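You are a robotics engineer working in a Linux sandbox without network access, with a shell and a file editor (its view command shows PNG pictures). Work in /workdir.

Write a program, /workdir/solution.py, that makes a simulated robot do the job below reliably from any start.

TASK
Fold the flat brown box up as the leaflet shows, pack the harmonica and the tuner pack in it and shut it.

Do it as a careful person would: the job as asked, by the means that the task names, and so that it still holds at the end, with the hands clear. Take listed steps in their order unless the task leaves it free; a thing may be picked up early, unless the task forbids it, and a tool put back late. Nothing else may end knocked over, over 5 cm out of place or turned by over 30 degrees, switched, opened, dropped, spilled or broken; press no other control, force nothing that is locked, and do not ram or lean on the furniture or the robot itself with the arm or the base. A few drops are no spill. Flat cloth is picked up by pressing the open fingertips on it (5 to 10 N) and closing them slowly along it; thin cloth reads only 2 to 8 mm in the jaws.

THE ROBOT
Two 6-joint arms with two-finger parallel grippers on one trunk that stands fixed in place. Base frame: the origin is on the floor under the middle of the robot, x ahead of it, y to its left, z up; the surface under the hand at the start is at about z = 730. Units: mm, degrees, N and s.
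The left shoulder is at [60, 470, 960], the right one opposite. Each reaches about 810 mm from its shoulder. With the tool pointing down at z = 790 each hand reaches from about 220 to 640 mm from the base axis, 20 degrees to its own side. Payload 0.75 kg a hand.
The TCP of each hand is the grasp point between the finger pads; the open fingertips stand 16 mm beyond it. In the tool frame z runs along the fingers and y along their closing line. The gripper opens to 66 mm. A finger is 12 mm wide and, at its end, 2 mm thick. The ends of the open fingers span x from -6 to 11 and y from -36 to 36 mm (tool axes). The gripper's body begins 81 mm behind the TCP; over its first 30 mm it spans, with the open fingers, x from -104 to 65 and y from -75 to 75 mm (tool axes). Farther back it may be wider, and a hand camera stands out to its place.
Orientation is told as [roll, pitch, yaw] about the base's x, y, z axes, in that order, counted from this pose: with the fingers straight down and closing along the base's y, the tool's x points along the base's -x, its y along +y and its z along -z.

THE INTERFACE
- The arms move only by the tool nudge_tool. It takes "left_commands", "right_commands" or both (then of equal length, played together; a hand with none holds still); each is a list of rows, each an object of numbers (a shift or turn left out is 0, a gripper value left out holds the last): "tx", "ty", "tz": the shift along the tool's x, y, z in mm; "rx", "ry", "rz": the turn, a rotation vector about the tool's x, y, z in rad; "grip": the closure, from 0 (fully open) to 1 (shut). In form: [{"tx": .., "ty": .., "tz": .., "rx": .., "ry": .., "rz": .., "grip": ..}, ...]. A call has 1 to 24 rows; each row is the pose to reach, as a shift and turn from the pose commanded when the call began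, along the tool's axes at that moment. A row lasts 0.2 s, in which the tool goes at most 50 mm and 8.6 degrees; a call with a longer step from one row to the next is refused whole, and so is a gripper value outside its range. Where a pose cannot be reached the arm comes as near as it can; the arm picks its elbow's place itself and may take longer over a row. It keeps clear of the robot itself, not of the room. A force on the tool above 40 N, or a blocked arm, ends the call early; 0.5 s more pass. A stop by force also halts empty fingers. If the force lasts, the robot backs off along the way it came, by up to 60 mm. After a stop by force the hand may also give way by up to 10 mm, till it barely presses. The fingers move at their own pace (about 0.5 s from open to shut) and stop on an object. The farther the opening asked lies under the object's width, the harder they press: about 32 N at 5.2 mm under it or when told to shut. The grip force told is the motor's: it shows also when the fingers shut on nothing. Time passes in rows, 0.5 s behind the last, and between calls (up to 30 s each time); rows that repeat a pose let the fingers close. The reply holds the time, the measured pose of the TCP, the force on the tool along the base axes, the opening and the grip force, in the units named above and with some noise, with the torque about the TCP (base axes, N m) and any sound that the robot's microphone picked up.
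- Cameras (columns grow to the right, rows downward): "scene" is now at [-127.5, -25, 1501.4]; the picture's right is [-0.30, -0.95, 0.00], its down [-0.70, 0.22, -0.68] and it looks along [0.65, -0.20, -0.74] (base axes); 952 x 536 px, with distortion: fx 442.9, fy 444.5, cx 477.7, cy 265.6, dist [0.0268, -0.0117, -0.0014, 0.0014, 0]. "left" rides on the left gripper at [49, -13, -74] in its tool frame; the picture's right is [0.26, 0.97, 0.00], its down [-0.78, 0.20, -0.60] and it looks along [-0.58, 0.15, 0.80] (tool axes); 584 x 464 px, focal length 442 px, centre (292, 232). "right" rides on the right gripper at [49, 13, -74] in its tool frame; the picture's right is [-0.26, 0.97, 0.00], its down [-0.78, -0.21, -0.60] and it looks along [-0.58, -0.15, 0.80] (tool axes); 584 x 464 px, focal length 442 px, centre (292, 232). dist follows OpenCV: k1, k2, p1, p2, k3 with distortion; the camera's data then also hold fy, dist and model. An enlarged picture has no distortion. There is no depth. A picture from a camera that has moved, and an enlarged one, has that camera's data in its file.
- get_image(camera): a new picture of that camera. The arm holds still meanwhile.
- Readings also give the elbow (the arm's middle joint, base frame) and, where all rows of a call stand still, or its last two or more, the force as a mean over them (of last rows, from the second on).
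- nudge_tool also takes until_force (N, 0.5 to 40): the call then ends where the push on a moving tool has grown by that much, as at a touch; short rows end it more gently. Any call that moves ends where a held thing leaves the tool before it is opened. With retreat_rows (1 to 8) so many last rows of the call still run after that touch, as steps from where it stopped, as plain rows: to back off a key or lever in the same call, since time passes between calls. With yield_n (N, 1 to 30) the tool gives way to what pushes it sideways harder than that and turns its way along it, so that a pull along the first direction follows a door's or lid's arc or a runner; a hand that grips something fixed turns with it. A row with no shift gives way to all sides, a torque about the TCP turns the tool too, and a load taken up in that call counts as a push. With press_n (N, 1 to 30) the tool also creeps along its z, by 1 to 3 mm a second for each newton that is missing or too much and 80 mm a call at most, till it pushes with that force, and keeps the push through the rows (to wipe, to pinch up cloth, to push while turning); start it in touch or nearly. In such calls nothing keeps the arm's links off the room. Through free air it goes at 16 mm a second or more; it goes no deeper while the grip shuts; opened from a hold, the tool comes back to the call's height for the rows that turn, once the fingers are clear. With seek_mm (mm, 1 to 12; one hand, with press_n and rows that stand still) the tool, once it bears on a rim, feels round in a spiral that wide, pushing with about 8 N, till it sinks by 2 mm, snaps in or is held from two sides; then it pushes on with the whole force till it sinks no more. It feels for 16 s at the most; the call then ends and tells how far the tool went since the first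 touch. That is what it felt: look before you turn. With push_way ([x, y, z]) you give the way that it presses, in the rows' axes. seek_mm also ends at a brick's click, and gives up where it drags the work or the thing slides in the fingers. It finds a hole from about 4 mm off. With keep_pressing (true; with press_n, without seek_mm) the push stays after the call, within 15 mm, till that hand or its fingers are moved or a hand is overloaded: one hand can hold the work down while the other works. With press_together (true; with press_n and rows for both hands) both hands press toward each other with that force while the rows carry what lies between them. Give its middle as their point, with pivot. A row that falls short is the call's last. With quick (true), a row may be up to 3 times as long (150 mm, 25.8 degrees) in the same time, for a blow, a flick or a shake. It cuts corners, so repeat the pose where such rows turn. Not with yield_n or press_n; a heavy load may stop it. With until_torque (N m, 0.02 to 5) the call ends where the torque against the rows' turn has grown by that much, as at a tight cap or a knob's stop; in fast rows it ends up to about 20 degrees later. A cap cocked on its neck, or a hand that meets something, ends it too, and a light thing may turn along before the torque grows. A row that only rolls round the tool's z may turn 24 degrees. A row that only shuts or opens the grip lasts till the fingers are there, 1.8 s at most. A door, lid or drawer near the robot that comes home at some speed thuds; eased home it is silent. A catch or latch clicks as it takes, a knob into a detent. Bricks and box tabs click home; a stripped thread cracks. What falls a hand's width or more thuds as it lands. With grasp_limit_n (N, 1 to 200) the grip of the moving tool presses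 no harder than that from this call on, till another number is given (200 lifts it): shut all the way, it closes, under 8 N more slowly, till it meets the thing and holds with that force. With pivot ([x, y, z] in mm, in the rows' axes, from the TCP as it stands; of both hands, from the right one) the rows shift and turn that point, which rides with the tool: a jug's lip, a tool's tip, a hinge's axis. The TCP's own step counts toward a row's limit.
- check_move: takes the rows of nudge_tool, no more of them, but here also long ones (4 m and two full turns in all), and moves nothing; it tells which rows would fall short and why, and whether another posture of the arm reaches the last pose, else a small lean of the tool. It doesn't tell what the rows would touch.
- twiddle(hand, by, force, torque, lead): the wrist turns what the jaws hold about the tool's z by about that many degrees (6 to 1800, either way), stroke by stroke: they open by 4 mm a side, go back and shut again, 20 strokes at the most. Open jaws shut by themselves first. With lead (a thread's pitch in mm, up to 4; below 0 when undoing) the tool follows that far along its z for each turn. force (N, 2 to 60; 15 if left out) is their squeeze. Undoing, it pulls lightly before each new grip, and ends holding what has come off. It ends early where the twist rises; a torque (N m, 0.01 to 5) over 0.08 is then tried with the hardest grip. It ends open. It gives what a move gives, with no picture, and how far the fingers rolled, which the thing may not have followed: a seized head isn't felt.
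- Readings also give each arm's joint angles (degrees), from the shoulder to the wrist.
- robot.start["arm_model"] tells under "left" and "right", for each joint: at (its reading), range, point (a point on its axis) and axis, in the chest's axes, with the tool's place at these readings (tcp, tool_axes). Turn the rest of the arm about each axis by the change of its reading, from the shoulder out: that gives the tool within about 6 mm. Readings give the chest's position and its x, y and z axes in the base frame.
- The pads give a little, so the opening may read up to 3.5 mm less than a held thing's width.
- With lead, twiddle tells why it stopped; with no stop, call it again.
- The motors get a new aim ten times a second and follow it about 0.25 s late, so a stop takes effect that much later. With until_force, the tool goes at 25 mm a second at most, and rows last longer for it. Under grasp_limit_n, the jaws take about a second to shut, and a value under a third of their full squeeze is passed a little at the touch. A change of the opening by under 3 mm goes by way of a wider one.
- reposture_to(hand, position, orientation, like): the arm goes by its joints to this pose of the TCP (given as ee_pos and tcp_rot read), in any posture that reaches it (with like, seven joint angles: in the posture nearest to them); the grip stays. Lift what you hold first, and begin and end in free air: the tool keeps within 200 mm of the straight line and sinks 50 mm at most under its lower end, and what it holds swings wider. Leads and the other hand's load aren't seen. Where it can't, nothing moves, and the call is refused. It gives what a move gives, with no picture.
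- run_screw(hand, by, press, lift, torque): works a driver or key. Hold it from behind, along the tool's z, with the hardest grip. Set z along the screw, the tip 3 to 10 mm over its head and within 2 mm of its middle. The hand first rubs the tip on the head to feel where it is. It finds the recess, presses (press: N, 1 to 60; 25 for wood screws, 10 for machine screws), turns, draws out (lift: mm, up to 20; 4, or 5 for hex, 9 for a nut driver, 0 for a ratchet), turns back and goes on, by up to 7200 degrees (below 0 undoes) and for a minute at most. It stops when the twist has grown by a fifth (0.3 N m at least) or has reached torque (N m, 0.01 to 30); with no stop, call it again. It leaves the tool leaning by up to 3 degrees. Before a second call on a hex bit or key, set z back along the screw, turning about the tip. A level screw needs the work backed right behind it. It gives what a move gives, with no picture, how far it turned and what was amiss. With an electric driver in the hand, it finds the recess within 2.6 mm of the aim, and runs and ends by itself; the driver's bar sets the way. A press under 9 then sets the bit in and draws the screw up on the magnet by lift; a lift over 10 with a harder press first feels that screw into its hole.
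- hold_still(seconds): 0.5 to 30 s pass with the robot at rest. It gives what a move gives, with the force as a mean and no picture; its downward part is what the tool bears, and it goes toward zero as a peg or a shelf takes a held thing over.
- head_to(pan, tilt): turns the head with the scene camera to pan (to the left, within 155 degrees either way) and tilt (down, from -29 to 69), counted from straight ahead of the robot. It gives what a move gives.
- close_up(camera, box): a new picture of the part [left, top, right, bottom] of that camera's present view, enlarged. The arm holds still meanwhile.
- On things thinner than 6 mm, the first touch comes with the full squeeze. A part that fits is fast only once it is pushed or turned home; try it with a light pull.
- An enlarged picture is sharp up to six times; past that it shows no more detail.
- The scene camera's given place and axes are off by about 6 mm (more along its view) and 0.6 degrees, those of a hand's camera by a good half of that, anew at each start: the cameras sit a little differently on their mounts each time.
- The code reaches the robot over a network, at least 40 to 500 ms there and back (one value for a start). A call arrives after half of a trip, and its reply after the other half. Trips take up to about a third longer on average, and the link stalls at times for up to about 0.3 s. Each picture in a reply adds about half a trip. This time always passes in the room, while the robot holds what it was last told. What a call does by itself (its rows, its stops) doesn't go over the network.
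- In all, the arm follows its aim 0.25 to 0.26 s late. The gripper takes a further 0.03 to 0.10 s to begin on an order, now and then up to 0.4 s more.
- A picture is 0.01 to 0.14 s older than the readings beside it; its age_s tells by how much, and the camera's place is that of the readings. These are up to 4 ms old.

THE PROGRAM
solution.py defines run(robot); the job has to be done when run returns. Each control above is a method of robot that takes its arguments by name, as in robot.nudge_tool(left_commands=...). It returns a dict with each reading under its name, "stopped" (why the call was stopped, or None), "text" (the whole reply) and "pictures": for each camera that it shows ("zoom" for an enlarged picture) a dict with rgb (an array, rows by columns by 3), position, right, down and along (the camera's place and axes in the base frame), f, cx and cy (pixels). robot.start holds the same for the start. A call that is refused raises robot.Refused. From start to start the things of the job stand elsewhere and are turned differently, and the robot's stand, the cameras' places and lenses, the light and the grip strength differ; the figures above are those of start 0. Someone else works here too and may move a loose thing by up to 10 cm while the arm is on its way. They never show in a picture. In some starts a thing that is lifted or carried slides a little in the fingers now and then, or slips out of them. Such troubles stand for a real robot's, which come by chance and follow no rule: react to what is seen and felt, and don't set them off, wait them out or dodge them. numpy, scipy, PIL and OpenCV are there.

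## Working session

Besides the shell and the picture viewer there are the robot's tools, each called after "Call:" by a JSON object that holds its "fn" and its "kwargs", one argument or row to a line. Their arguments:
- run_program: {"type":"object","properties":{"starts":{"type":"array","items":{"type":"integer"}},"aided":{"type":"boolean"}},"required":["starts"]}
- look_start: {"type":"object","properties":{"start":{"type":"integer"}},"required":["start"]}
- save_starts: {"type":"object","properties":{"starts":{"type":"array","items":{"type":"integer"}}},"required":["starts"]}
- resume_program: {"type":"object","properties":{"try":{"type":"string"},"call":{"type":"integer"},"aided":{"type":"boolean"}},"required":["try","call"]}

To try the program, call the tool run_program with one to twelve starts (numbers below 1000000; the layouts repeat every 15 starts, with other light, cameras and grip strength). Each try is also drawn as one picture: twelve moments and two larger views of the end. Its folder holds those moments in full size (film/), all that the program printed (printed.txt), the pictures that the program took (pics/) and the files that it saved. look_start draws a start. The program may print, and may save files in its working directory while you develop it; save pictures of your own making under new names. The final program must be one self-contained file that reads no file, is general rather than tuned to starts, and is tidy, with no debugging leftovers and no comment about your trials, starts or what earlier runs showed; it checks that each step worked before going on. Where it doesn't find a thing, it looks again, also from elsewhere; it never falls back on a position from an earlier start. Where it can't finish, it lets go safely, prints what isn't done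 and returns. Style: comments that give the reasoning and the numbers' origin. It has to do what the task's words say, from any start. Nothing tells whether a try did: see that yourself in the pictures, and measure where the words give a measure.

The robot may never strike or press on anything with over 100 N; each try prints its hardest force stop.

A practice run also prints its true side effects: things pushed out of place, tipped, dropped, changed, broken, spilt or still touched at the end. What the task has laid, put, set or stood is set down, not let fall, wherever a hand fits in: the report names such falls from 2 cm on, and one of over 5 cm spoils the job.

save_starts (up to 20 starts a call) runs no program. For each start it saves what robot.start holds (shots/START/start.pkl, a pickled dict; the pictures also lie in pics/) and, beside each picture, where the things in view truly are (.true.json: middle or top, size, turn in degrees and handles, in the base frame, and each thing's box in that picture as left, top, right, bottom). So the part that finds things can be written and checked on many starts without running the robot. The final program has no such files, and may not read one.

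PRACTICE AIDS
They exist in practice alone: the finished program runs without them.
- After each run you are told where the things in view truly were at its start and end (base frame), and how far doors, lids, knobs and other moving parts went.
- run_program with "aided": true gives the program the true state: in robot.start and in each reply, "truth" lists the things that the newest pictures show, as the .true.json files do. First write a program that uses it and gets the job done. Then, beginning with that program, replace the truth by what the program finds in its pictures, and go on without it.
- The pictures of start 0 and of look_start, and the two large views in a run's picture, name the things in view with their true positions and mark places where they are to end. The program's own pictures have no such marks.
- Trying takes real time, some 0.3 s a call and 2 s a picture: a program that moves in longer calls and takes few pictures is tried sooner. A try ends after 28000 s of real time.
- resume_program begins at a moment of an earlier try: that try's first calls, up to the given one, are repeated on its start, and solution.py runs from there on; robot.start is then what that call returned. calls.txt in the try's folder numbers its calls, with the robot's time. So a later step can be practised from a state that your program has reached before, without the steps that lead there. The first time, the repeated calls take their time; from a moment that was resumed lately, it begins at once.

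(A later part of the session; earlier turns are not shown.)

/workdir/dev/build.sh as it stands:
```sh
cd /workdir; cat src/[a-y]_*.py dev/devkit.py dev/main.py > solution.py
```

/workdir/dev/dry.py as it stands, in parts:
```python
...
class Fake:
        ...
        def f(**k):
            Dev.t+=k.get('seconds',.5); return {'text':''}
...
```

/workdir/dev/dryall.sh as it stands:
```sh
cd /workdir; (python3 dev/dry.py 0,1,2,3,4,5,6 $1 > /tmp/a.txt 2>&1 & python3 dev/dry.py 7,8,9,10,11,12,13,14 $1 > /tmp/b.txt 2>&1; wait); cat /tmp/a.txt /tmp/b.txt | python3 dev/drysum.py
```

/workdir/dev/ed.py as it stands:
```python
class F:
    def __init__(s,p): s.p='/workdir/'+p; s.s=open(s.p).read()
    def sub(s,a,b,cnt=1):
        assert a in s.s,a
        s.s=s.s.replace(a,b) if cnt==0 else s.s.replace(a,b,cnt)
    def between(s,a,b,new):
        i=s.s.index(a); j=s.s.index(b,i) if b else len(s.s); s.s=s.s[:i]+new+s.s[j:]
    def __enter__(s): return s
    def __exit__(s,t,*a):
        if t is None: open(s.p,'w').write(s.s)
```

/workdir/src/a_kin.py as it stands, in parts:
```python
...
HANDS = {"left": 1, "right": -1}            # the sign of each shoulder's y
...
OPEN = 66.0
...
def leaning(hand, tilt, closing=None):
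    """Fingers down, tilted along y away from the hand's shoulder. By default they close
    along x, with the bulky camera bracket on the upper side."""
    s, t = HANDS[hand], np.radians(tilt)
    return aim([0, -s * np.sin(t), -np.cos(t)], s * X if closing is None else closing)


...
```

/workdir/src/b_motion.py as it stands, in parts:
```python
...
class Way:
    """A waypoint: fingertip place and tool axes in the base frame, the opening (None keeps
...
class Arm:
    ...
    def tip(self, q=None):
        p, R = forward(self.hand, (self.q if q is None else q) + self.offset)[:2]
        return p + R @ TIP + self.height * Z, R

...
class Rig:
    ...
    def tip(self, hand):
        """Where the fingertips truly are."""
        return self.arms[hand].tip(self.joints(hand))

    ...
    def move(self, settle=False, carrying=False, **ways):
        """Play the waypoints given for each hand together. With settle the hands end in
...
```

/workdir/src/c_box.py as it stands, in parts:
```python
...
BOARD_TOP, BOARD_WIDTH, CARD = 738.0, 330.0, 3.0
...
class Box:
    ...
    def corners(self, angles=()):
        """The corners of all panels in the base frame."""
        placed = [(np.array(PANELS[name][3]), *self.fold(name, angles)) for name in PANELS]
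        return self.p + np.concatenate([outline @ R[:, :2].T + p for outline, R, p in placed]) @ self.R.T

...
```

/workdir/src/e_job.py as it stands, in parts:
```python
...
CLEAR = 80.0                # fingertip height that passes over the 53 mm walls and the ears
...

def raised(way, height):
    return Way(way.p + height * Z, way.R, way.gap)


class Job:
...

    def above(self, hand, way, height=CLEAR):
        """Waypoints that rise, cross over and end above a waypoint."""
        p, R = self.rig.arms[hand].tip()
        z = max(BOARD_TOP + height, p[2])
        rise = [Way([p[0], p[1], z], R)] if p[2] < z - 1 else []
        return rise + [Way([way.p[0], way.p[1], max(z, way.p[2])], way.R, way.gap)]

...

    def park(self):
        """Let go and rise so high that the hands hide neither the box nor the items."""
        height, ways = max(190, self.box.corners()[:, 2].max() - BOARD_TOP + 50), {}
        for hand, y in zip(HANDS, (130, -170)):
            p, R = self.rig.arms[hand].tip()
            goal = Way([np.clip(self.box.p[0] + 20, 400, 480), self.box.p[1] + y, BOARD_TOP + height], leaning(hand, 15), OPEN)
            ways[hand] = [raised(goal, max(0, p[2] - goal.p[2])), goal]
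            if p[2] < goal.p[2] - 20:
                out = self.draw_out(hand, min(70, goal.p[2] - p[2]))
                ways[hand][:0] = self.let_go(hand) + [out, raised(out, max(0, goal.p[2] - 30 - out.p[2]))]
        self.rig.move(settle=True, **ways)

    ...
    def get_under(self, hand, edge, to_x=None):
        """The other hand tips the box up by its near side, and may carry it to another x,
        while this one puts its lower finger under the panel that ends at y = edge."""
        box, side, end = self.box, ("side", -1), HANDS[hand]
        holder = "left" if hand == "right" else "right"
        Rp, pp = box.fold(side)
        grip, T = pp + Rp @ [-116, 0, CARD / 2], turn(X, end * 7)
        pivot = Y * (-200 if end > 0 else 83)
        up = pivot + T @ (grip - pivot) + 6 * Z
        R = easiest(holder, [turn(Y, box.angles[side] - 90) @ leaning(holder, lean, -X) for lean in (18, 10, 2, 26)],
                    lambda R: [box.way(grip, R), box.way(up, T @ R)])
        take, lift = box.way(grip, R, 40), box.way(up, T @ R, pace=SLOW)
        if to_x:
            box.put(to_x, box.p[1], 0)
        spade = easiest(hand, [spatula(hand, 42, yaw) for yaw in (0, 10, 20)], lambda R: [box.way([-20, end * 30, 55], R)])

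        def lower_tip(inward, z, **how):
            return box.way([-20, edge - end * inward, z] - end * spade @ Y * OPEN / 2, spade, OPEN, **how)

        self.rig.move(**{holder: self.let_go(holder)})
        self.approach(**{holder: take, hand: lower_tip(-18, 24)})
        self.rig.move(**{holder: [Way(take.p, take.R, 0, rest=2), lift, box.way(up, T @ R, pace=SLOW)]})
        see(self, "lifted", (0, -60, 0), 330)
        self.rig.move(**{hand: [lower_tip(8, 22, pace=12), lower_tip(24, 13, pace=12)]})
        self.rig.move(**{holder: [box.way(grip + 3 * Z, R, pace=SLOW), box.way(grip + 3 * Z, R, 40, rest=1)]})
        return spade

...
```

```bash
            gap, floor = (width + 16, CARD) if inside_box else (OPEN, 0)

            def both(choice):
                out, lean, about = choice
                R = leaning(hand, lean)
                over = turn(Y, out) @ turn(Z, place[2] + about) @ R
                return [Way([*place[:2], BOARD_TOP + floor + lowest(over, gap) + 4], over, gap),
                        box.way([*spot, CARD + lowest(R, 0) + 4], R)]

            towards = shoulder(hand)[:2] - place[:2]
            abouts = sorted((90, -90), key=lambda about: -HANDS[hand] * turn(Z, place[2] + about)[:2, 1] @ towards)
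            return both(easiest(hand, [(out, lean, about) for out in (0, 4, 8) for lean in (6, 12, 18, 24, 30, 0)
                                       for about in abouts], both))

        self.park()
        place = self.seek(name)
        self.set_down.discard(name)
        # Someone may move the item while the hand is on its way, so the hand looks again.
        for _ in range(3):
            take, put = ways(place)
            self.approach(**{hand: Way(take.p + CLEAR * Z + 25 * take.R[:, 0], take.R, take.gap)})
            before, place = place, checked_item(self, name, find_item(self.eyes.hand(hand), name, self.board))
            if place is None:
                raise Trouble("the %s is not under the hand" % name)
            if np.linalg.norm(place[:2] - before[:2]) < 10:
                break
        take, put = ways(place)
        self.rig.move(settle=True, **{hand: [raised(take, 35)]})
        self.rig.move(**{hand: [Way(take.p, take.R, pace=15), Way(take.p, take.R, 0, rest=2)]})
        see(self, "holds " + name, take.p - box.p)
        if abs(self.rig.gap(hand) - width) > 9:
            raise Trouble("the fingers missed the " + name)
        self.rig.move(carrying=True, settle=True, **{hand: [Way(take.p + 20 * Z, take.R, pace=SLOW), Way(take.p + CLEAR * Z, take.R),
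                                                            Way(put.p + CLEAR * Z, put.R), Way(put.p + 14 * Z, put.R, pace=20)]})
        see(self, "carries " + name)
        if abs(self.rig.gap(hand) - width) > 9:
            raise Trouble("the %s slipped out" % name)
        self.rig.move(**{hand: [Way(put.p, put.R, force=-3 * Z, pace=5, rest=1), Way(put.p, put.R, width + 9, rest=2),
                                Way(put.p + 25 * Z, put.R, pace=SLOW), Way(put.p + CLEAR * Z, put.R)]})
        self.set_down.add(name)
        self.park()

    def packed(self, name):
        """Whether an item was set down, and is seen to lie at its place in the box."""
        self.look(LID_BACK)
        if name not in self.set_down:
            return False
        there = self.box.way([*ITEMS[name][2], 0], DOWN).p
        return np.linalg.norm(self.seek(name)[:2] - there[:2]) < 18

    # ---- shutting

    def pusher_axes(self, lean):
        """The left hand's axes before the front wall."""
        out = easiest("left", range(0, 26, 5), lambda out: [self.box.way([-10, 55, 60], turn(Y, -out) @ leaning("left", 24))])
        return turn(Y, -out) @ leaning("left", lean)

    def pusher(self, y, z, lean, **how):
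        """A waypoint for the rear side of the shut left fingertips."""
        R = self.pusher_axes(lean)
        return self.box.way([-10, y, z] + 5.1 * R[:, 0], R, 0, **how)

    def stand_lid(self):
        """The bent flap is a ramp under which the lower finger gets to the lid and swings it
        over. Then the upper finger takes the lid's weight and slides down to its crease."""
        box = self.box

        def at(back, lid, **how):
            R = spatula("right", np.interp(back + lid, (20, 90, 140), (52, 36, 50)))
            return self.against("lid", (-20, -268), R, OPEN, -1, {"back": back, "lid": lid}, **how)

        def low(y, z=0.0, **how):
            R = spatula("right", 52)
            return box.way([-20, y, z + 1.5] + R @ Y * OPEN / 2, R, OPEN, **how)

        self.approach(right=low(-335, 14))
        self.rig.move(right=[low(-312, force=-3 * Z, pace=SLOW), low(-272, force=-3 * Z, pace=6)])
        see(self, "under lid", (0, -120, 60), 260)
        self.rig.move(right=[at(a, 3, push=0.7, pace=25) for a in np.linspace(12, 90, 7)]
                      + [at(90, a, push=1, pace=20) for a in (16, 28, 40, 52)])
        see(self, "lid over", (0, -60, 100), 260)
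        box.angles.update(back=90, lid=52)
        self.rig.move(right=[self.against("lid", (0, y), spatula("right", lean), OPEN, which, {}, pace=14)
                             for y, lean, which in ((-205, 44, -1), (-255, 32, 1), (-176, 32, 1))])

    def shut_lid(self):
        """The right hand's upper finger pushes the lid down while the lower one backs the box.
        The left fingertips first stop the box from sliding, then bend the flap in and go down
        with it: they would jam it if it had to slide on them."""
        box = self.box

        def on_lid(lid, **how):
            R = spatula("right", np.interp(lid, (52, 64, 90), (32, 38, 32)))
            return self.astride("lid", (0, -183), R, 1, {"back": 90, "lid": lid}, "back", **how)

        def on_flap(lid, flap, **how):
            return self.against("flap", (-10, -310), self.pusher_axes(42), 0, 0, {"lid": lid, "flap": flap}, **how)

        self.approach(left=self.pusher(94, 25, 52))
        self.rig.move(left=[self.pusher(84, 25, 52, pace=5)])
        if box.angles["back"] < 50:
            self.stand_lid()
        else:
            self.come_in("right", self.against("lid", (0, -176), spatula("right", 32), OPEN, 1, {}, off=8), 70)
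        self.rig.move(right=[on_lid(a, push=2.5, along=-1, pace=5) for a in (58, 64)])
        box.angles.update(back=90, lid=61)
        self.rig.move(left=[self.pusher(130, 40, 42), self.pusher(135, 125, 42)])
        self.look(("lid", 40, 80), ("flap", 15, 80))
        lid, flap = box.angles["lid"], box.angles["flap"]
        self.rig.move(settle=True, left=[on_flap(lid, flap, off=14)])
        self.rig.move(left=[on_flap(lid, a, push=(a - flap) / 14, pace=5) for a in np.linspace(flap, 106, 6)])
        see(self, "flap in", (0, 0, 60), 200)
        lids = np.linspace(lid, 79, 9)[1:]
        self.rig.move(left=[on_flap(a, 106, push=4, along=-1) for a in lids], right=[on_lid(a + 3, push=4, along=-1) for a in lids])
        see(self, "lid 79", (0, 0, 60), 200)
        self.rig.move(left=[on_flap(81, 106, off=9, pace=4), self.pusher(95, 95, 30), self.pusher(50, 95, 24)],
                      right=[on_lid(85, push=8, along=-1)])
        see(self, "left off", (0, 0, 60), 200)
        self.rig.move(left=[self.pusher(50, 60, 24, pace=7, force=-4 * Z, rest=1)], right=[on_lid(84, push=3)])
        see(self, "lid 90", (0, 0, 60), 200)
        box.angles.update(lid=91, flap=89)
        self.rig.move(right=[on_lid(84, off=6, clear=6)], left=self.let_up("left", 60))
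        self.park()

    def is_shut(self):
        """Whether the lid lies level, which it only does with its flap inside the front wall."""
        self.look(("back", 0, 95), ("lid", 0, 98))
        return self.box.angles["back"] + self.box.angles["lid"] > 175

    # ---- the whole job

    def steps(self):
        """In the leaflet's order: what is to be done, how, and how to tell that it is."""
        def rests(*what):
            return partial(self.rests, *what)

        called = {1: "far", -1: "near"}
        yield "find the blank", self.survey, lambda: self.board is not None
        yield "slide it to the board's edge", self.slide, self.overhangs
        over = int(np.sign(self.goal))
        yield "start a side's crease", partial(self.start_crease, -over), rests(("side", -over), 8, 40)
        for s in (-over, over):
            yield "fold the %s side up" % called[s], partial(self.fold_side, s), rests(("side", s), 76, 110)
        for s in (over, -over):
            yield "fold the %s front ear in" % called[s], partial(self.fold_front_ear, s), rests(("front ear", s), 68, 110)
        yield "raise the front wall", self.raise_front, rests("front", 28, 70)
        yield "roll the front wall over and lock it", self.roll_front, self.front_locked
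        for s in (1, -1):
            yield "fold the %s back ear in" % called[s], partial(self.fold_back_ear, s), rests(("back ear", s), 68, 110)
        yield "raise the back wall", self.raise_back, rests("back", 18, 60)
        for s in (1, -1):
            yield "bend the %s wing" % called[s], partial(self.roll_wing, s), rests(("wing", s), 35, 90, LID_BACK)
        yield "bend the flap", self.fold_flap, rests("flap", 32, 80, LID_BACK)
        for s in (1, -1):
            yield "fold the %s wing in" % called[s], partial(self.press_wing, s), rests(("wing", s), 89, 120, LID_BACK)
        for name in ITEMS:
            yield "pack the " + name, partial(self.pack, name), partial(self.packed, name)
        yield "shut the lid", self.shut_lid, self.is_shut

    def achieve(self, action, check):
        """Act and check. If that fails, check again with a clear view before acting anew."""
        for act in [action, self.look_again] * 4:
            try:
                act()
                if check():
                    return True
                say("FAILED")
            except (Trouble, self.rig.robot.Refused) as trouble:
                print("Trouble:", trouble)
                see(self, "trouble", (0, -60, 60), 260)
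        return False
EOF
cat > src/f_run.py <<'EOF'


def run(robot):
    job = Job(robot)
    steps = resumed(job)
    for what, action, check in steps:
        stage(what, job)
        if not job.achieve(action, check):
            print("Not done: " + "; ".join([what] + [step[0] for step in steps]) + ".")
            return
    print("The box is folded, packed and shut.")
EOF
cat > /tmp/e.py <<'EOF'
exec(open('/workdir/dev/ed.py').read())
with F('dev/devkit.py') as f:
    f.sub("import pickle,copy,time\n","import pickle,copy,time,itertools,builtins\ndef print(*a):\n    if Dev.dry: return builtins.print(*a)\n    with open('log.txt','a') as fh: builtins.print(*a,file=fh)\n")
    f.sub("step=0;","step=-1; share=0; seen_at=0;")
    f.between("def calibrated(","def state(",'''def calibrated(job,views):
    if Dev.dry: return
    if 'floor' in Dev.tr: Dev.gauge=np.r_[job.box.p[:2],job.box.yaw]-true_pose()
    print('calibrated: gauge',Dev.gauge,'heights',np.array([a.height for a in job.rig.arms.values()]),'board',job.board and (round((job.box.R.T@(job.board.p-job.box.p))[0],1),round(job.board.yaw-job.box.yaw,1)))
    pickle.dump([(v.camera,v.n,v.raw,v.arms) for v in views],open('survey.pkl','wb'))
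def checked_look(share):
    Dev.share=share
    if Dev.step==0: print('blank %.2f'%share)
    return 1 if Dev.fallback and Dev.gauge is not None else share
''')
    f.sub("t0=time.time(); r=_look(job,*scans)","r=None\n    try: _look(job,*scans)\n    except Trouble as e: r=e")
    f.sub("print(' %d look moved %s err %s'%(Dev.n,","print(' %d look %.2f moved %s err %s'%(Dev.n,Dev.share,")
    f.sub("    return r\nJob.look=look","    if r: raise r\nJob.look=look")
    f.sub("sorted(round(f[0],1) for f in Dev.notes)[:4]","np.array(sorted(f[0] for f in Dev.notes)[:3])")
    f.sub("return true if Dev.fallback and (e is None or np.abs(e).max()>6) else place","return true if Dev.fallback and k==Dev.n and (e is None or np.abs(e).max()>6) else place")
    f.sub("    Dev.step=[s[0] for s in job.steps()].index(what)\n","    Dev.step+=1\n")
    f.sub("def resumed(job,steps):\n    if Dev.resume is None: return steps[Dev.dry:Dev.stop]","def resumed(job):\n    if Dev.resume is None: Dev.step=Dev.dry-1; return itertools.islice(job.steps(),int(Dev.dry),Dev.stop)")
    f.sub("    return steps[k:Dev.stop]","    Dev.step=k-1\n    return itertools.islice(job.steps(),k,Dev.stop)")
with F('dev/dry.py') as f:
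    f.sub("_send=Job.roll_front\nJob.roll_front=lambda s:_send(s) or True","def achieve(s,action,check):\n    action(); return True\nJob.achieve=achieve\nRig.sounds=property(lambda s:'click click',lambda s,v:None)\nJob.overhangs=lambda s:True")
    f.sub("Rig.gap=lambda s,h:s.arms[h].gap","Rig.gap=lambda s,h:s.arms[h].gap or ({'17':27,'18':48}.get(Dev.tag,0))")
with F('src/d_eyes.py') as f:
    f.sub('''        Returns the share of edges that agree, for the camera that does worst."""''','''        Returns whether most edges agree in each camera; if not, nothing is changed."""''')
    f.sub('''        note(self, matches)
        return min(np.mean(np.abs(misses(x, [camera])) < 1.5) for camera in self.errors)''','''        agreed = min(np.mean(np.abs(misses(x, [camera])) < 1.5) for camera in self.errors)
        say("agreed %.2f" % agreed)
        place(x if agreed > 0.7 else prior)
        return agreed > 0.7
''')
EOF
python3 /tmp/e.py; export OMP_NUM_THREADS=1; time python3 dev/dry.py 0
```

```text
goal -35
The box is folded, packed and shut.
layout 0 time 335
   1: L/UNREACHABLE -1, L/finger/inner -3, R/finger/flap -3
   5: L/finger/fear- -13
   6: L/finger/fear+ -13
   7: L/finger/inner -7
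   8: L/finger/inner -12
   9: R/finger/bear+ -13
   10: R/finger/bear- -13
   11: L/finger/side- -5
   15: R/cam/flap -1
   18: hands/d405/d405 1
   19: R/finger/lid -3, L/finger/lid -13
real	0m24.143s
user	0m23.689s
sys	0m0.294s
```

```bash
cd /workdir && cat > /tmp/e.py <<'EOF'
exec(open('/workdir/dev/ed.py').read())
with F('src/e_job.py') as f:
    f.sub('''    def above(self, hand, way, height=CLEAR):
        """Waypoints that rise, cross over and end above a waypoint."""
        p, R = self.rig.arms[hand].tip()
        z = max(BOARD_TOP + height, p[2])
''','''    def overhead(self):
        """The z at which a hand clears the box, however the hand is turned."""
        return self.box.corners()[:, 2].max() + 50

    def above(self, hand, way, height=CLEAR):
        """Waypoints that rise, cross over and end above a waypoint."""
        p, R = self.rig.arms[hand].tip()
        z = max(BOARD_TOP + height, min(p[2], self.overhead()))
''')
    f.sub("height, ways = max(190, self.box.corners()[:, 2].max() - BOARD_TOP + 50), {}","z, ways = max(BOARD_TOP + 190, self.overhead()), {}")
    f.sub("self.box.p[1] + y, BOARD_TOP + height], leaning(hand, 15), OPEN)","self.box.p[1] + y, z], leaning(hand, 15), OPEN)")
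    f.sub('''        self.set_down.discard(name)
''','''        self.set_down.discard(name)
        other = opposite(hand)
        p, R = self.rig.arms[other].tip()
        self.rig.move(**{other: [Way(p + 90 * HANDS[other] * Y, R)]})
''')
    f.sub('''        holder = "left" if hand == "right" else "right"
''','''        holder = opposite(hand)
''')
    f.sub('''def raised(way''','''def opposite(hand):
    return "left" if hand == "right" else "right"


def raised(way''')
EOF
python3 /tmp/e.py; cat dev/drysum.py; export OMP_NUM_THREADS=1; time sh dev/dryall.sh
```

```text
import sys,re,collections
D=collections.OrderedDict(); k=None
for l in sys.stdin:
    if l.startswith('layout'): k=l.split()[1]
    elif l.startswith('  ') and ':' in l and l.split(':')[0].strip().isdigit():
        st=int(l.split(':')[0])
        for it in l.split(':',1)[1].split(','):
            n,v=it.strip().rsplit(' ',1); D.setdefault((st,n),[]).append((k,int(v)))
    else: print('after',k,l.strip())
for (st,n),v in sorted(D.items()):
    if re.match('./finger/(fear|bear|inner|lid|flap|side)',n) and len(v)>1: continue
    print(st,n,' '.join('%s:%d'%x for x in v) if len(v)<9 else 'x%d %d..%d'%(len(v),min(x[1] for x in v),max(x[1] for x in v)))
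after None goal -35
after None The box is folded, packed and shut.
after 0 goal -45
after 0 The box is folded, packed and shut.
after 1 goal 35
after 1 The box is folded, packed and shut.
after 2 goal -35
after 2 The box is folded, packed and shut.
after 3 goal -35
after 3 The box is folded, packed and shut.
after 4 goal 35
after 4 The box is folded, packed and shut.
after 5 goal -55
after 5 The box is folded, packed and shut.
after 6 goal 35
after 6 The box is folded, packed and shut.
after 7 goal 35
after 7 The box is folded, packed and shut.
after 8 goal -35
after 8 The box is folded, packed and shut.
after 9 goal 35
after 9 The box is folded, packed and shut.
after 10 goal 35
after 10 The box is folded, packed and shut.
after 11 goal 35
after 11 The box is folded, packed and shut.
after 12 goal -75
after 12 The box is folded, packed and shut.
after 13 goal -35
after 13 The box is folded, packed and shut.
2 L/rail/leaflet 5:5 10:6
2 R/rail/back 5:2
3 L/finger/board 5:-2 8:-2
3 L/finger/floor 5:-5 8:-5
3 L/q5 7:8
3 L/rail/plate 5:7
3 hands/d405/d405 5:2
4 L/rail/leaflet 5:4 8:6 10:5
4 hands/d405/d405 9:3 13:9 14:9
8 hands/rail/d405 10:7
9 hands/rail/d405 10:7
11 R/finger/tuner 4:4
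15 R/cam/flap x15 -1..-1
17 hands/d405/d405 2:1 3:1 4:1 7:1 9:1 10:1 14:1
18 R/cam/flap 7:-6
18 hands/body/d405 8:14
18 hands/d405/d405 x11 1..4
18 hands/finger/d405 8:7
real	3m34.076s
user	6m31.354s
sys	0m0.602s
```

```bash
cd /workdir && cat > /tmp/e.py <<'EOF'
exec(open('/workdir/dev/ed.py').read())
with F('src/e_job.py') as f:
    f.sub('''    def park(self):
''','''    def park(self, hands=HANDS):
''')
    f.sub('''        for hand, y in zip(HANDS, (130, -170)):
            p, R = self.rig.arms[hand].tip()
            goal = Way([np.clip(self.box.p[0] + 20, 400, 480), self.box.p[1] + y, z], leaning(hand, 15), OPEN)
''','''        for hand in hands:
            p, R = self.rig.arms[hand].tip()
            goal = Way([np.clip(self.box.p[0] + 20, 400, 480), self.box.p[1] - 20 + 150 * HANDS[hand], z], leaning(hand, 15), OPEN)
''')
    f.sub('''        self.set_down.add(name)
        self.park()
''','''        self.set_down.add(name)
        self.park([hand])
''')
EOF
python3 /tmp/e.py; sh dev/build.sh; python3 -c "import ast;ast.parse(open('/workdir/solution.py').read())"
```

```text
(no output)
```

Call:
{"fn": "run_program", "kwargs": {
  "starts": [15,20,22,25],
  "aided": true
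}}

```text
start 15: the program ran to its end; ended at 492 s after 218 calls; force stops 0; side effects: none; picture: runs/040_start15/film.png
truly, at the start (base frame, mm): flat brown box middle [451.0, -34.0, 739.0], turned -180.0 degrees; harmonica middle [517.0, 221.0, 748.0], turned 159.0 degrees; flat brown box inside top [451.0, -36.0, 741.0], turned -180.0 degrees; tuner pack middle [549.0, -430.0, 749.0], turned 180.0 degrees; flat brown box right lid wing middle [350.0, -249.0, 739.0], turned to 0.0 degrees (shut 90.0, open 0.0); flat brown box right back ear middle [339.0, -142.0, 739.0], turned to 0.0 degrees (shut 90.0, open 0.0); flat brown box lid middle [452.0, -245.0, 739.0], turned to 0.0 degrees (shut 90.0, open 0.0); flat brown box back wall middle [452.0, -142.0, 739.0], turned to -0.0 degrees (shut 90.0, open 0.0); flat brown box right front ear middle [338.0, 73.0, 739.0], turned to -0.0 degrees (shut 90.0, open 0.0); black work board middle [452.0, -112.0, 734.0], turned -90.0 degrees; flat brown box lid flap middle [453.0, -344.0, 739.0], turned to 0.0 degrees (shut 90.0, open 0.0); flat brown box front wall middle [451.0, 74.0, 739.0], turned to -0.0 degrees (shut 90.0, open 0.0); flat brown box wall top middle [451.0, 104.0, 739.0], turned to -0.0 degrees (shut 90.0, open 0.0); flat brown box right side middle [338.0, -34.0, 739.0], turned to -0.0 degrees (shut 90.0, open 0.0); flat brown box inner wall middle [451.0, 134.0, 739.0], turned to -0.0 degrees (shut 90.0, open 0.0); flat brown box left lid wing middle [555.0, -248.0, 739.0], turned to 0.0 degrees (shut 90.0, open 0.0)
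truly, at the end (base frame, mm): flat brown box middle [389.0, -28.0, 739.0], turned -178.0 degrees; harmonica middle [422.0, -24.0, 751.0], turned 91.0 degrees; flat brown box wall top middle [387.0, 50.0, 793.0], turned to 83.1 degrees (shut 90.0, open 0.0); flat brown box front wall middle [387.0, 53.0, 766.0], turned to 89.6 degrees (shut 90.0, open 0.0); flat brown box inner wall middle [387.0, 47.0, 767.0], turned to 97.2 degrees (shut 90.0, open 0.0); flat brown box lid flap middle [387.0, 42.0, 765.0], turned to 84.2 degrees (shut 90.0, open 0.0); flat brown box right front ear middle [330.0, 49.0, 766.0], turned to 89.6 degrees (shut 90.0, open 0.0); flat brown box back wall middle [391.0, -111.0, 766.0], turned to 87.8 degrees (shut 90.0, open 0.0); flat brown box lid middle [389.0, -35.0, 790.0], turned to 94.3 degrees (shut 90.0, open 0.0); flat brown box right back ear middle [334.0, -108.0, 766.0], turned to 89.5 degrees (shut 90.0, open 0.0); flat brown box left lid wing middle [468.0, -31.0, 769.0], turned to 97.8 degrees (shut 90.0, open 0.0); flat brown box left side middle [475.0, -26.0, 766.0], turned to 90.6 degrees (shut 90.0, open 0.0); black work board middle [452.0, -111.0, 734.0], turned -90.0 degrees; flat brown box right lid wing middle [309.0, -35.0, 769.0], turned to 96.1 degrees (shut 90.0, open 0.0); flat brown box right side middle [303.0, -31.0, 766.0], turned to 91.0 degrees (shut 90.0, open 0.0); box leaflet middle [776.0, -129.0, 863.0], turned -88.0 degrees
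truly, parts that move: flat brown box right lid wing turns from 90 (shut) to 0 (open) degrees: 0 at the start, 0 to 164.5 on the way, 96.1 at the end; flat brown box right back ear turns from 90 (shut) to 0 (open) degrees: 0 at the start, -22.2 to 158.8 on the way, 89.5 at the end; flat brown box lid turns from 90 (shut) to 0 (open) degrees: 0 at the start, -0.8 to 94.3 on the way, 94.3 at the end; flat brown box back wall turns from 90 (shut) to 0 (open) degrees: -0 at the start, -2 to 90.5 on the way, 87.8 at the end; flat brown box right front ear turns from 90 (shut) to 0 (open) degrees: -0 at the start, -22.2 to 158.9 on the way, 89.6 at the end; flat brown box lid flap turns from 90 (shut) to 0 (open) degrees: 0 at the start, -4.9 to 100.4 on the way, 84.2 at the end; flat brown box front wall turns from 90 (shut) to 0 (open) degrees: -0 at the start, -0 to 90.6 on the way, 89.6 at the end; flat brown box wall top turns from 90 (shut) to 0 (open) degrees: -0 at the start, -0 to 97.2 on the way, 83.1 at the end

start 20: the program ran to its end; ended at 76 s after 44 calls; force stops 4, the hardest at 52 N; side effects: none; picture: runs/040_start20/film.png
truly, at the start (base frame, mm): flat brown box middle [336.0, -36.0, 739.0], turned -179.0 degrees; harmonica middle [275.0, 256.0, 748.0], turned 76.0 degrees; flat brown box inside top [336.0, -37.0, 741.0], turned -179.0 degrees; tuner pack middle [362.0, -480.0, 749.0], turned 94.0 degrees; flat brown box front wall middle [334.0, 73.0, 739.0], turned to -0.0 degrees (shut 90.0, open 0.0); flat brown box wall top middle [333.0, 102.0, 739.0], turned to -0.0 degrees (shut 90.0, open 0.0); flat brown box inner wall middle [332.0, 132.0, 739.0], turned to -0.0 degrees (shut 90.0, open 0.0); flat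 brown box left front ear middle [447.0, 74.0, 739.0], turned to -0.0 degrees (shut 90.0, open 0.0); flat brown box right front ear middle [221.0, 69.0, 739.0], turned to -0.0 degrees (shut 90.0, open 0.0); flat brown box left side middle [450.0, -33.0, 739.0], turned to -0.0 degrees (shut 90.0, open 0.0); flat brown box left lid wing middle [444.0, -248.0, 739.0], turned to 0.0 degrees (shut 90.0, open 0.0); flat brown box lid middle [341.0, -247.0, 739.0], turned to 0.0 degrees (shut 90.0, open 0.0); flat brown box lid flap middle [344.0, -345.0, 739.0], turned to 0.0 degrees (shut 90.0, open 0.0); flat brown box right side middle [223.0, -38.0, 739.0], turned to -0.0 degrees (shut 90.0, open 0.0); black work board middle [338.0, -113.0, 734.0], turned -89.0 degrees; flat brown box back wall middle [339.0, -144.0, 739.0], turned to -0.0 degrees (shut 90.0, open 0.0)
truly, at the end (base frame, mm): flat brown box middle [336.0, -36.0, 740.0], turned -179.0 degrees; harmonica middle [275.0, 256.0, 748.0], turned 76.0 degrees; flat brown box inside top [336.0, -37.0, 741.0], turned -179.0 degrees; tuner pack middle [362.0, -480.0, 749.0], turned 94.0 degrees; flat brown box left lid wing middle [444.0, -248.0, 740.0], turned to 0.2 degrees (shut 90.0, open 0.0); flat brown box left front ear middle [447.0, 74.0, 740.0], turned to 0.0 degrees (shut 90.0, open 0.0); flat brown box lid middle [341.0, -247.0, 739.0], turned to 0.1 degrees (shut 90.0, open 0.0); flat brown box wall top middle [333.0, 102.0, 739.0], turned to 0.1 degrees (shut 90.0, open 0.0); flat brown box front wall middle [334.0, 72.0, 739.0], turned to 0.0 degrees (shut 90.0, open 0.0); flat brown box inner wall middle [332.0, 132.0, 740.0], turned to 0.0 degrees (shut 90.0, open 0.0); flat brown box left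 back ear middle [452.0, -141.0, 740.0], turned to -0.0 degrees (shut 90.0, open 0.0); flat brown box back wall middle [339.0, -144.0, 740.0], turned to -0.1 degrees (shut 90.0, open 0.0); black work board middle [338.0, -113.0, 734.0], turned -89.0 degrees; flat brown box left side middle [450.0, -33.0, 740.0], turned to 0.0 degrees (shut 90.0, open 0.0); flat brown box lid flap middle [344.0, -345.0, 740.0], turned to 0.0 degrees (shut 90.0, open 0.0); flat brown box right lid wing middle [239.0, -253.0, 740.0], turned to 0.2 degrees (shut 90.0, open 0.0)
truly, parts that move: flat brown box front wall turns from 90 (shut) to 0 (open) degrees: -0 at the start, -0 to -0 on the way, 0 at the end; flat brown box wall top turns from 90 (shut) to 0 (open) degrees: -0 at the start, -0 to 0.1 on the way, 0.1 at the end; flat brown box inner wall turns from 90 (shut) to 0 (open) degrees: -0 at the start, -0 to -0 on the way, 0 at the end; flat brown box left front ear turns from 90 (shut) to 0 (open) degrees: -0 at the start, -0 to -0 on the way, 0 at the end; flat brown box right front ear turns from 90 (shut) to 0 (open) degrees: -0 at the start, -0 to -0 on the way, 0 at the end; flat brown box left side turns from 90 (shut) to 0 (open) degrees: -0 at the start, -0 to -0 on the way, 0 at the end; flat brown box left lid wing turns from 90 (shut) to 0 (open) degrees: 0 at the start, 0 to 0.2 on the way, 0.2 at the end; flat brown box lid turns from 90 (shut) to 0 (open) degrees: 0 at the start, 0 to 0.1 on the way, 0.1 at the end

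start 22: the program ran to its end; ended at 74 s after 44 calls; force stops 4, the hardest at 48 N; side effects: none; picture: runs/040_start22/film.png
truly, at the start (base frame, mm): flat brown box middle [365.0, 115.0, 739.0], turned 180.0 degrees; harmonica middle [447.0, 383.0, 748.0], turned -59.0 degrees; flat brown box inside top [365.0, 114.0, 741.0], turned 180.0 degrees; tuner pack middle [439.0, -267.0, 749.0], turned 132.0 degrees; flat brown box back wall middle [364.0, 7.0, 739.0], turned to -0.0 degrees (shut 90.0, open 0.0); flat brown box lid middle [363.0, -96.0, 739.0], turned to 0.0 degrees (shut 90.0, open 0.0); black work board middle [364.0, 38.0, 734.0], turned -90.0 degrees; flat brown box right lid wing middle [261.0, -98.0, 739.0], turned to 0.0 degrees (shut 90.0, open 0.0); flat brown box right back ear middle [251.0, 9.0, 739.0], turned to 0.0 degrees (shut 90.0, open 0.0); flat brown box left lid wing middle [466.0, -100.0, 739.0], turned to 0.0 degrees (shut 90.0, open 0.0); flat brown box left back ear middle [477.0, 7.0, 739.0], turned to 0.0 degrees (shut 90.0, open 0.0); flat brown box lid flap middle [363.0, -194.0, 739.0], turned to 0.0 degrees (shut 90.0, open 0.0); flat brown box front wall middle [366.0, 224.0, 739.0], turned to -0.0 degrees (shut 90.0, open 0.0); flat brown box wall top middle [366.0, 254.0, 739.0], turned to -0.0 degrees (shut 90.0, open 0.0); flat brown box inner wall middle [366.0, 283.0, 739.0], turned to -0.0 degrees (shut 90.0, open 0.0); flat brown box right side middle [252.0, 116.0, 739.0], turned to -0.0 degrees (shut 90.0, open 0.0)
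truly, at the end (base frame, mm): flat brown box middle [365.0, 115.0, 740.0], turned 180.0 degrees; harmonica middle [447.0, 383.0, 748.0], turned -59.0 degrees; flat brown box inside top [365.0, 114.0, 741.0], turned 180.0 degrees; tuner pack middle [439.0, -267.0, 749.0], turned 132.0 degrees; flat brown box wall top middle [366.0, 254.0, 739.0], turned to 0.1 degrees (shut 90.0, open 0.0); flat brown box lid middle [364.0, -96.0, 739.0], turned to 0.1 degrees (shut 90.0, open 0.0); flat brown box front wall middle [366.0, 224.0, 739.0], turned to 0.0 degrees (shut 90.0, open 0.0); flat brown box inner wall middle [367.0, 283.0, 740.0], turned to 0.0 degrees (shut 90.0, open 0.0); flat brown box back wall middle [364.0, 7.0, 740.0], turned to -0.1 degrees (shut 90.0, open 0.0); flat brown box left lid wing middle [466.0, -100.0, 740.0], turned to 0.2 degrees (shut 90.0, open 0.0); flat brown box left front ear middle [479.0, 222.0, 740.0], turned to 0.0 degrees (shut 90.0, open 0.0); flat brown box left back ear middle [477.0, 7.0, 740.0], turned to -0.0 degrees (shut 90.0, open 0.0); black work board middle [365.0, 38.0, 734.0], turned -90.0 degrees; flat brown box lid flap middle [363.0, -194.0, 740.0], turned to 0.0 degrees (shut 90.0, open 0.0); flat brown box right lid wing middle [261.0, -98.0, 740.0], turned to 0.2 degrees (shut 90.0, open 0.0); flat brown box right front ear middle [253.0, 224.0, 740.0], turned to 0.0 degrees (shut 90.0, open 0.0)
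truly, parts that move: flat brown box back wall turns from 90 (shut) to 0 (open) degrees: -0 at the start, -0.1 to -0 on the way, -0.1 at the end; flat brown box lid turns from 90 (shut) to 0 (open) degrees: 0 at the start, 0 to 0.1 on the way, 0.1 at the end; flat brown box right lid wing turns from 90 (shut) to 0 (open) degrees: 0 at the start, 0 to 0.2 on the way, 0.2 at the end; flat brown box right back ear turns from 90 (shut) to 0 (open) degrees: 0 at the start, 0 to 0 on the way, -0 at the end; flat brown box left lid wing turns from 90 (shut) to 0 (open) degrees: 0 at the start, 0 to 0.2 on the way, 0.2 at the end; flat brown box left back ear turns from 90 (shut) to 0 (open) degrees: 0 at the start, 0 to 0 on the way, -0 at the end; flat brown box lid flap turns from 90 (shut) to 0 (open) degrees: 0 at the start, 0 to 0 on the way, 0 at the end; flat brown box front wall turns from 90 (shut) to 0 (open) degrees: -0 at the start, -0 to -0 on the way, 0 at the end

start 25: the program ran to its end; ended at 62 s after 44 calls; force stops 4, the hardest at 50 N; side effects: none; picture: runs/040_start25/film.png
truly, at the start (base frame, mm): flat brown box middle [421.0, 91.0, 739.0], turned -180.0 degrees; harmonica middle [455.0, 367.0, 748.0], turned 4.0 degrees; flat brown box inside top [421.0, 89.0, 741.0], turned -180.0 degrees; tuner pack middle [430.0, -360.0, 749.0], turned 117.0 degrees; flat brown box lid middle [422.0, -121.0, 739.0], turned to 0.0 degrees (shut 90.0, open 0.0); flat brown box right lid wing middle [319.0, -124.0, 739.0], turned to 0.0 degrees (shut 90.0, open 0.0); flat brown box lid flap middle [422.0, -219.0, 739.0], turned to 0.0 degrees (shut 90.0, open 0.0); flat brown box back wall middle [421.0, -18.0, 739.0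], turned to -0.0 degrees (shut 90.0, open 0.0); flat brown box left lid wing middle [524.0, -124.0, 739.0], turned to 0.0 degrees (shut 90.0, open 0.0); flat brown box right back ear middle [308.0, -17.0, 739.0], turned to 0.0 degrees (shut 90.0, open 0.0); black work board middle [421.0, 13.0, 734.0], turned -90.0 degrees; flat brown box left back ear middle [534.0, -17.0, 739.0], turned to 0.0 degrees (shut 90.0, open 0.0); flat brown box right front ear middle [308.0, 198.0, 739.0], turned to -0.0 degrees (shut 90.0, open 0.0); flat brown box wall top middle [421.0, 229.0, 739.0], turned to -0.0 degrees (shut 90.0, open 0.0); flat brown box right side middle [308.0, 90.0, 739.0], turned to -0.0 degrees (shut 90.0, open 0.0); flat brown box inner wall middle [421.0, 258.0, 739.0], turned to -0.0 degrees (shut 90.0, open 0.0)
truly, at the end (base frame, mm): flat brown box middle [421.0, 91.0, 740.0], turned -180.0 degrees; harmonica middle [455.0, 367.0, 748.0], turned 4.0 degrees; flat brown box inside top [421.0, 89.0, 741.0], turned -180.0 degrees; tuner pack middle [430.0, -360.0, 749.0], turned 117.0 degrees; flat brown box wall top middle [421.0, 229.0, 740.0], turned to 0.1 degrees (shut 90.0, open 0.0); flat brown box front wall middle [421.0, 199.0, 739.0], turned to 0.0 degrees (shut 90.0, open 0.0); flat brown box lid middle [422.0, -121.0, 739.0], turned to 0.1 degrees (shut 90.0, open 0.0); flat brown box inner wall middle [421.0, 258.0, 740.0], turned to 0.0 degrees (shut 90.0, open 0.0); flat brown box back wall middle [421.0, -18.0, 740.0], turned to -0.1 degrees (shut 90.0, open 0.0); flat brown box left lid wing middle [524.0, -124.0, 740.0], turned to 0.1 degrees (shut 90.0, open 0.0); flat brown box left front ear middle [534.0, 198.0, 740.0], turned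 to 0.0 degrees (shut 90.0, open 0.0); black work board middle [422.0, 13.0, 734.0], turned -90.0 degrees; flat brown box left back ear middle [534.0, -17.0, 740.0], turned to -0.0 degrees (shut 90.0, open 0.0); flat brown box right lid wing middle [319.0, -124.0, 740.0], turned to 0.1 degrees (shut 90.0, open 0.0); flat brown box lid flap middle [422.0, -219.0, 740.0], turned to 0.0 degrees (shut 90.0, open 0.0); flat brown box right front ear middle [308.0, 198.0, 740.0], turned to 0.0 degrees (shut 90.0, open 0.0)
truly, parts that move: flat brown box lid turns from 90 (shut) to 0 (open) degrees: 0 at the start, 0 to 0.1 on the way, 0.1 at the end; flat brown box right lid wing turns from 90 (shut) to 0 (open) degrees: 0 at the start, 0 to 0.1 on the way, 0.1 at the end; flat brown box lid flap turns from 90 (shut) to 0 (open) degrees: 0 at the start, 0 to 0 on the way, 0 at the end; flat brown box back wall turns from 90 (shut) to 0 (open) degrees: -0 at the start, -0.1 to -0 on the way, -0.1 at the end; flat brown box left lid wing turns from 90 (shut) to 0 (open) degrees: 0 at the start, 0 to 0.1 on the way, 0.1 at the end; flat brown box right back ear turns from 90 (shut) to 0 (open) degrees: 0 at the start, 0 to 0 on the way, -0 at the end; flat brown box left back ear turns from 90 (shut) to 0 (open) degrees: 0 at the start, 0 to 0 on the way, -0 at the end; flat brown box right front ear turns from 90 (shut) to 0 (open) degrees: -0 at the start, -0 to -0 on the way, 0 at the end
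```

```bash
cd /workdir; cut -c1-200 runs/040_start25/log.txt | head -20; cut -c1-200 runs/040_start22/log.txt | head -12;  grep -v "^==" runs/040_start15/log.txt | grep -E "look|item|calib|blank|agreed|FAIL|Trouble|STOP|lid|flap" | cut -c1-210
```

```text
== 0 find the blank: call 2 t 1
blank 0.35
agreed 0.99
calibrated: gauge [-2.6  2.1  0.6] heights [0.8 1.4] board (np.float64(-2.9), np.float64(0.0))
== 1 slide it to the board's edge: call 20 t 27
goal 35
 22 look 0.53 moved [0.1 0. ] err [ 0.1  0.  -0. ]  |  
STOP 23 stopped in row 8 (left hand): the force on the tool passed its limit at 48 N (the readings are from after the stop); the commanded pose is now the mea
Trouble: stopped in row 8 (left hand): the force on the tool passed its limit at 48 N (the readings are from after the stop); the commanded pose is now the measured one
  24 trouble: L[-62 165  6] e[0 0 0] F[-2 4 10] g66 R[-51 -307  5] e[0 0 0] F[-2 -2 8] g66 | [ 0.1  0.  -0. ] 0 
FAILED
goal 35
 28 look 0.53 moved [-0.1  0. ] err [ 0.2  0.  -0. ]  |  
STOP 29 stopped in row 9 (left hand): the force on the tool passed its limit at 48 N (the readings are from after the stop); the commanded pose is now the mea
Trouble: stopped in row 9 (left hand): the force on the tool passed its limit at 48 N (the readings are from after the stop); the commanded pose is now the measured one
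  30 trouble: L[-59 164  6] e[0 0 0] F[-2 5 10] g66 R[-51 -304  5] e[0 0 0] F[-3 -2 10] g66 | [ 0.2  0.  -0. ] 0 
FAILED
goal 35
 34 look 0.53 moved [-0.2  0. ] err [ 0.1  0.  -0. ]  |  
STOP 35 stopped in row 8 (left hand): the force on the tool passed its limit at 48 N (the readings are from after the stop); the commanded pose is now the mea
== 0 find the blank: call 2 t 1
blank 0.51
agreed 0.96
calibrated: gauge [ 3.5 -3.2 -0.4] heights [0.7 0.9] board (np.float64(-2.8), np.float64(0.0))
== 1 slide it to the board's edge: call 20 t 32
goal 35
 22 look 0.82 moved [0.1 0. ] err [0.1 0.  0. ]  |  
STOP 23 stopped in row 8 (left hand): the force on the tool passed its limit at 46 N (the readings are from after the stop); the commanded pose is now the mea
Trouble: stopped in row 8 (left hand): the force on the tool passed its limit at 46 N (the readings are from after the stop); the commanded pose is now the measured one
  24 trouble: L[-63 166  6] e[0 0 0] F[-2 5 13] g66 R[-49 -307  7] e[0 0 0] F[-3 -4 7] g66 | [0.1 0.  0. ] 0 
FAILED
goal 35
blank 0.36
agreed 0.96
calibrated: gauge [0.  3.6 0.6] heights [1.4 2. ] board (np.float64(-3.3), np.float64(-0.0))
 22 look 0.62 moved [0.1 0. ] err [ 0.1  0.  -0.1]  |  
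 24 look 0.61 moved [-3.1  3.8] err [-0.5 -0.8  0. ]  |  
FAILED
FAILED
 28 look 0.60 moved [0.1 0.1] err [-0.4 -0.7  0. ]  |  
 30 look 0.59 moved [-3.1 -0. ] err [-0.5 -0.8  0. ]  |  
 39 look 0.63 moved [2.6 1.1] err [ 1.1 -0.6 -0.2] side+=10 | back 0, side- 1, wing+ 1, side+ 11 
 48 look 0.42 moved [-1.5  0.7] err [-0.4 -0.9 -0.1] side+=0 | fear+ -21, side+ 89, bear+ -22 | WRONG fear+ -12/-21 side+ 0/89 bear+ -11/-22
 56 look 0.64 moved [ 6.3 -0.8] err [-0.2  0.1 -0.1] side-=103 | bear- -9, fear- -9, side- 85 | WRONG side- 103/85
 64 look 0.81 moved [ 0.  -0.1] err [-0.2 -0.  -0.2] fear-=-2 | fear- 90, side- 85 | WRONG fear- -2/90
 72 look 0.83 moved [-0.2  0.1] err [-0.4 -0.9 -0.1] fear+=89 | fear+ 90, side+ 90 
 80 look 0.84 moved [ 5.2 -4.8] err [ 0.6  0.1 -0.1] front=10 | back 0, front 9, top 4, inner 4 
 85 look 0.87 moved [0.2 0.1] err [-0.2  0.2 -0.1] front=45 | fear- 90, front 46, top 10, inner 1, fear+ 90 
 94 look 0.66 moved [0.3 0.6] err [ 0.1 -0.2 -0.1]  |  
 106 look 0.73 moved [-0.2  0.9] err [-0.1 -0.3  0.1] bear+=90 | bear+ 91 
 115 look 0.78 moved [1.4 1.8] err [ 0.4 -0.5 -0.2] bear-=89 | bear- 90 
 123 look 0.71 moved [3.2 2.7] err [ 0.1 -0.8 -0.2] back=5 | lid 4 
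  125 lid creased: L[-2 14 5] e[1 3 0] F[0 0 30] g66 R[-19 28 226] e[1 -1 -1] F[-3 -4 0] g66 | [ 0.1 -0.8 -0.4] 0 lid 29, back 90, flap 2
 130 look 0.59 moved [0.  0.6] err [ 0.1 -0.2 -0.3] back=35 | back 37 
  133 wing rolled: L[-2 13 5] e[1 2 0] F[1 -1 29] g66 R[69 -184 138] e[-2 1 1] F[0 1 -2] g2 | [ 0.1  0.8 -0.5] 0 lid 11, wing+ 114
 136 look 0.64 moved [ 0.4 -0.3] err [ 0.5  0.5 -0.2] back=32 wing+=59 | back 34 
  139 wing rolled: L[-3 13 5] e[1 2 0] F[2 -1 28] g66 R[-70 -192 132] e[1 -1 0] F[-1 1 -3] g2 | [ 0.5  0.5 -0.1] 0 wing- 116, lid 5, flap -5
 142 look 0.66 moved [-0.3 -0.3] err [ 0.2  0.2 -0.1] back=37 wing-=60 | back 38, flap -1 
  145 flap rolled: L[-2 13 5] e[1 2 0] F[2 -1 27] g66 R[-25 -240 125] e[0 3 1] F[-7 -4 2] g2 | [ 0.2  0.2 -0.3] 0 wing- 61, lid 11, flap 100
 148 look 0.76 moved [ 0.3 -0.5] err [ 0.5 -0.3 -0.1] back=32 flap=53 | back 32, flap 52 
  151 lid down: L[-3 14 5] e[1 2 0] F[0 0 29] g66 R[44 -223  28] e[-2 2 0] F[4 1 2] g65 | [ 0.5 -0.3 -0. ] 0 lid 1, wing+ 103
 157 look 0.77 moved [-0.4  0.2] err [ 0.1 -0.1 -0.1] back=1 wing+=97 | wing+ 98 
  160 lid down: L[-2 14 5] e[1 2 0] F[0 0 28] g66 R[-46 -224  28] e[0 1 -1] F[-3 0 2] g65 | [ 0.1 -0.1 -0.2] 0 wing- 101
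 166 look 0.66 moved [0.5 0.4] err [-0.4 -0.7  0. ] back=2 wing-=115 | wing- 97, back 2 | WRONG wing- 115/97
 169 item harmonica scene err [-3.6 -2.  -0.9] res [0.2 0.4 0.6] in box [136.6 245.3  10. ] 159.0 0 
 172 item harmonica left err None res [2.8 2.9 3. ] in box [136.6 245.3  10. ] 159.0 0 
  175 holds harmonica: L[138 244  7] e[2 -1 1] F[-1 1 4] g26 R[11 -260 194] e[-1 0 4] F[2 0 0] g66 | [-0.4 -0.7 -0. ] 0 lid 3
 180 look 0.81 moved [ 0. -0.] err [-0.4 -0.7 -0. ] back=2 |  
 181 item harmonica scene err [ 0.6 -1.2  0.3] res [0.2 0.2 0.3] in box [33.6  4.6 13. ] 91.0 0 
 183 item tuner pack scene err [ 3.1  1.7 -0.7] res [0.5 0.7 0.9] in box [ 147.  -406.4   11. ] 180.0 0 
 186 item tuner pack right err [ 4.3  1.8 -0.7] res [0.3 0.4 0.5] in box [ 147.  -406.4   11. ] 180.0 0 
 194 look 0.82 moved [0. 0.] err [-0.4 -0.7 -0. ] back=2 |  
 195 item tuner pack scene err [ 2.4 -1.5 -0.1] res [0.4 0.6 0.8] in box [-22.7  -2.5  14. ] -88.0 0 
  200 under lid: L[-8 87 21] e[2 -1 0] F[-2 1 1] g0 R[-19 -253  28] e[1 -1 1] F[0 -1 2] g66 | [-0.4 -0.7 -0. ] 0 
  202 lid over: L[-8 86 21] e[2 -1 0] F[-1 1 1] g0 R[-17 42 161] e[3 -2 -2] F[-4 -3 2] g66 | [-0.4 -0.7  0.3] 0 lid 51, back 90
 206 look 0.73 moved [0.3 0.1] err [-0.1 -0.6  0.3] lid=61 flap=51 | lid 60 
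  209 flap in: L[-8 65 106] e[2 3 -1] F[-2 8 2] g0 R[3 -63 59] e[4 -2 -1] F[-1 -4 5] g56 | [-0.1 -0.6 -0.2] 0 lid 64, flap 93
  211 lid 79: L[-8 73 61] e[2 0 1] F[1 4 1] g0 R[3 -62 47] e[4 -4 1] F[-4 -5 7] g59 | [-0.1 -0.6 -0.2] 0 lid 82, back 87, flap 95
  213 left off: L[-11 56 92] e[-1 2 -1] F[-2 3 0] g0 R[2 -62 38] e[2 -4 -6] F[0 -1 2] g59 | [-0.1 -0.6 -0.2] 0 lid 94, flap 86
  215 lid 90: L[-11 57 54] e[-2 2 -4] F[0 1 5] g0 R[0 -61 39] e[0 -3 -6] F[0 1 -2] g59 | [-0.1 -0.6 -0.2] 0 
 218 look 0.79 moved [ 0.2 -0.3] err [ 0.1 -0.9 -0. ] back=88 lid=91 | top 83 | WRONG lid 91/94
```

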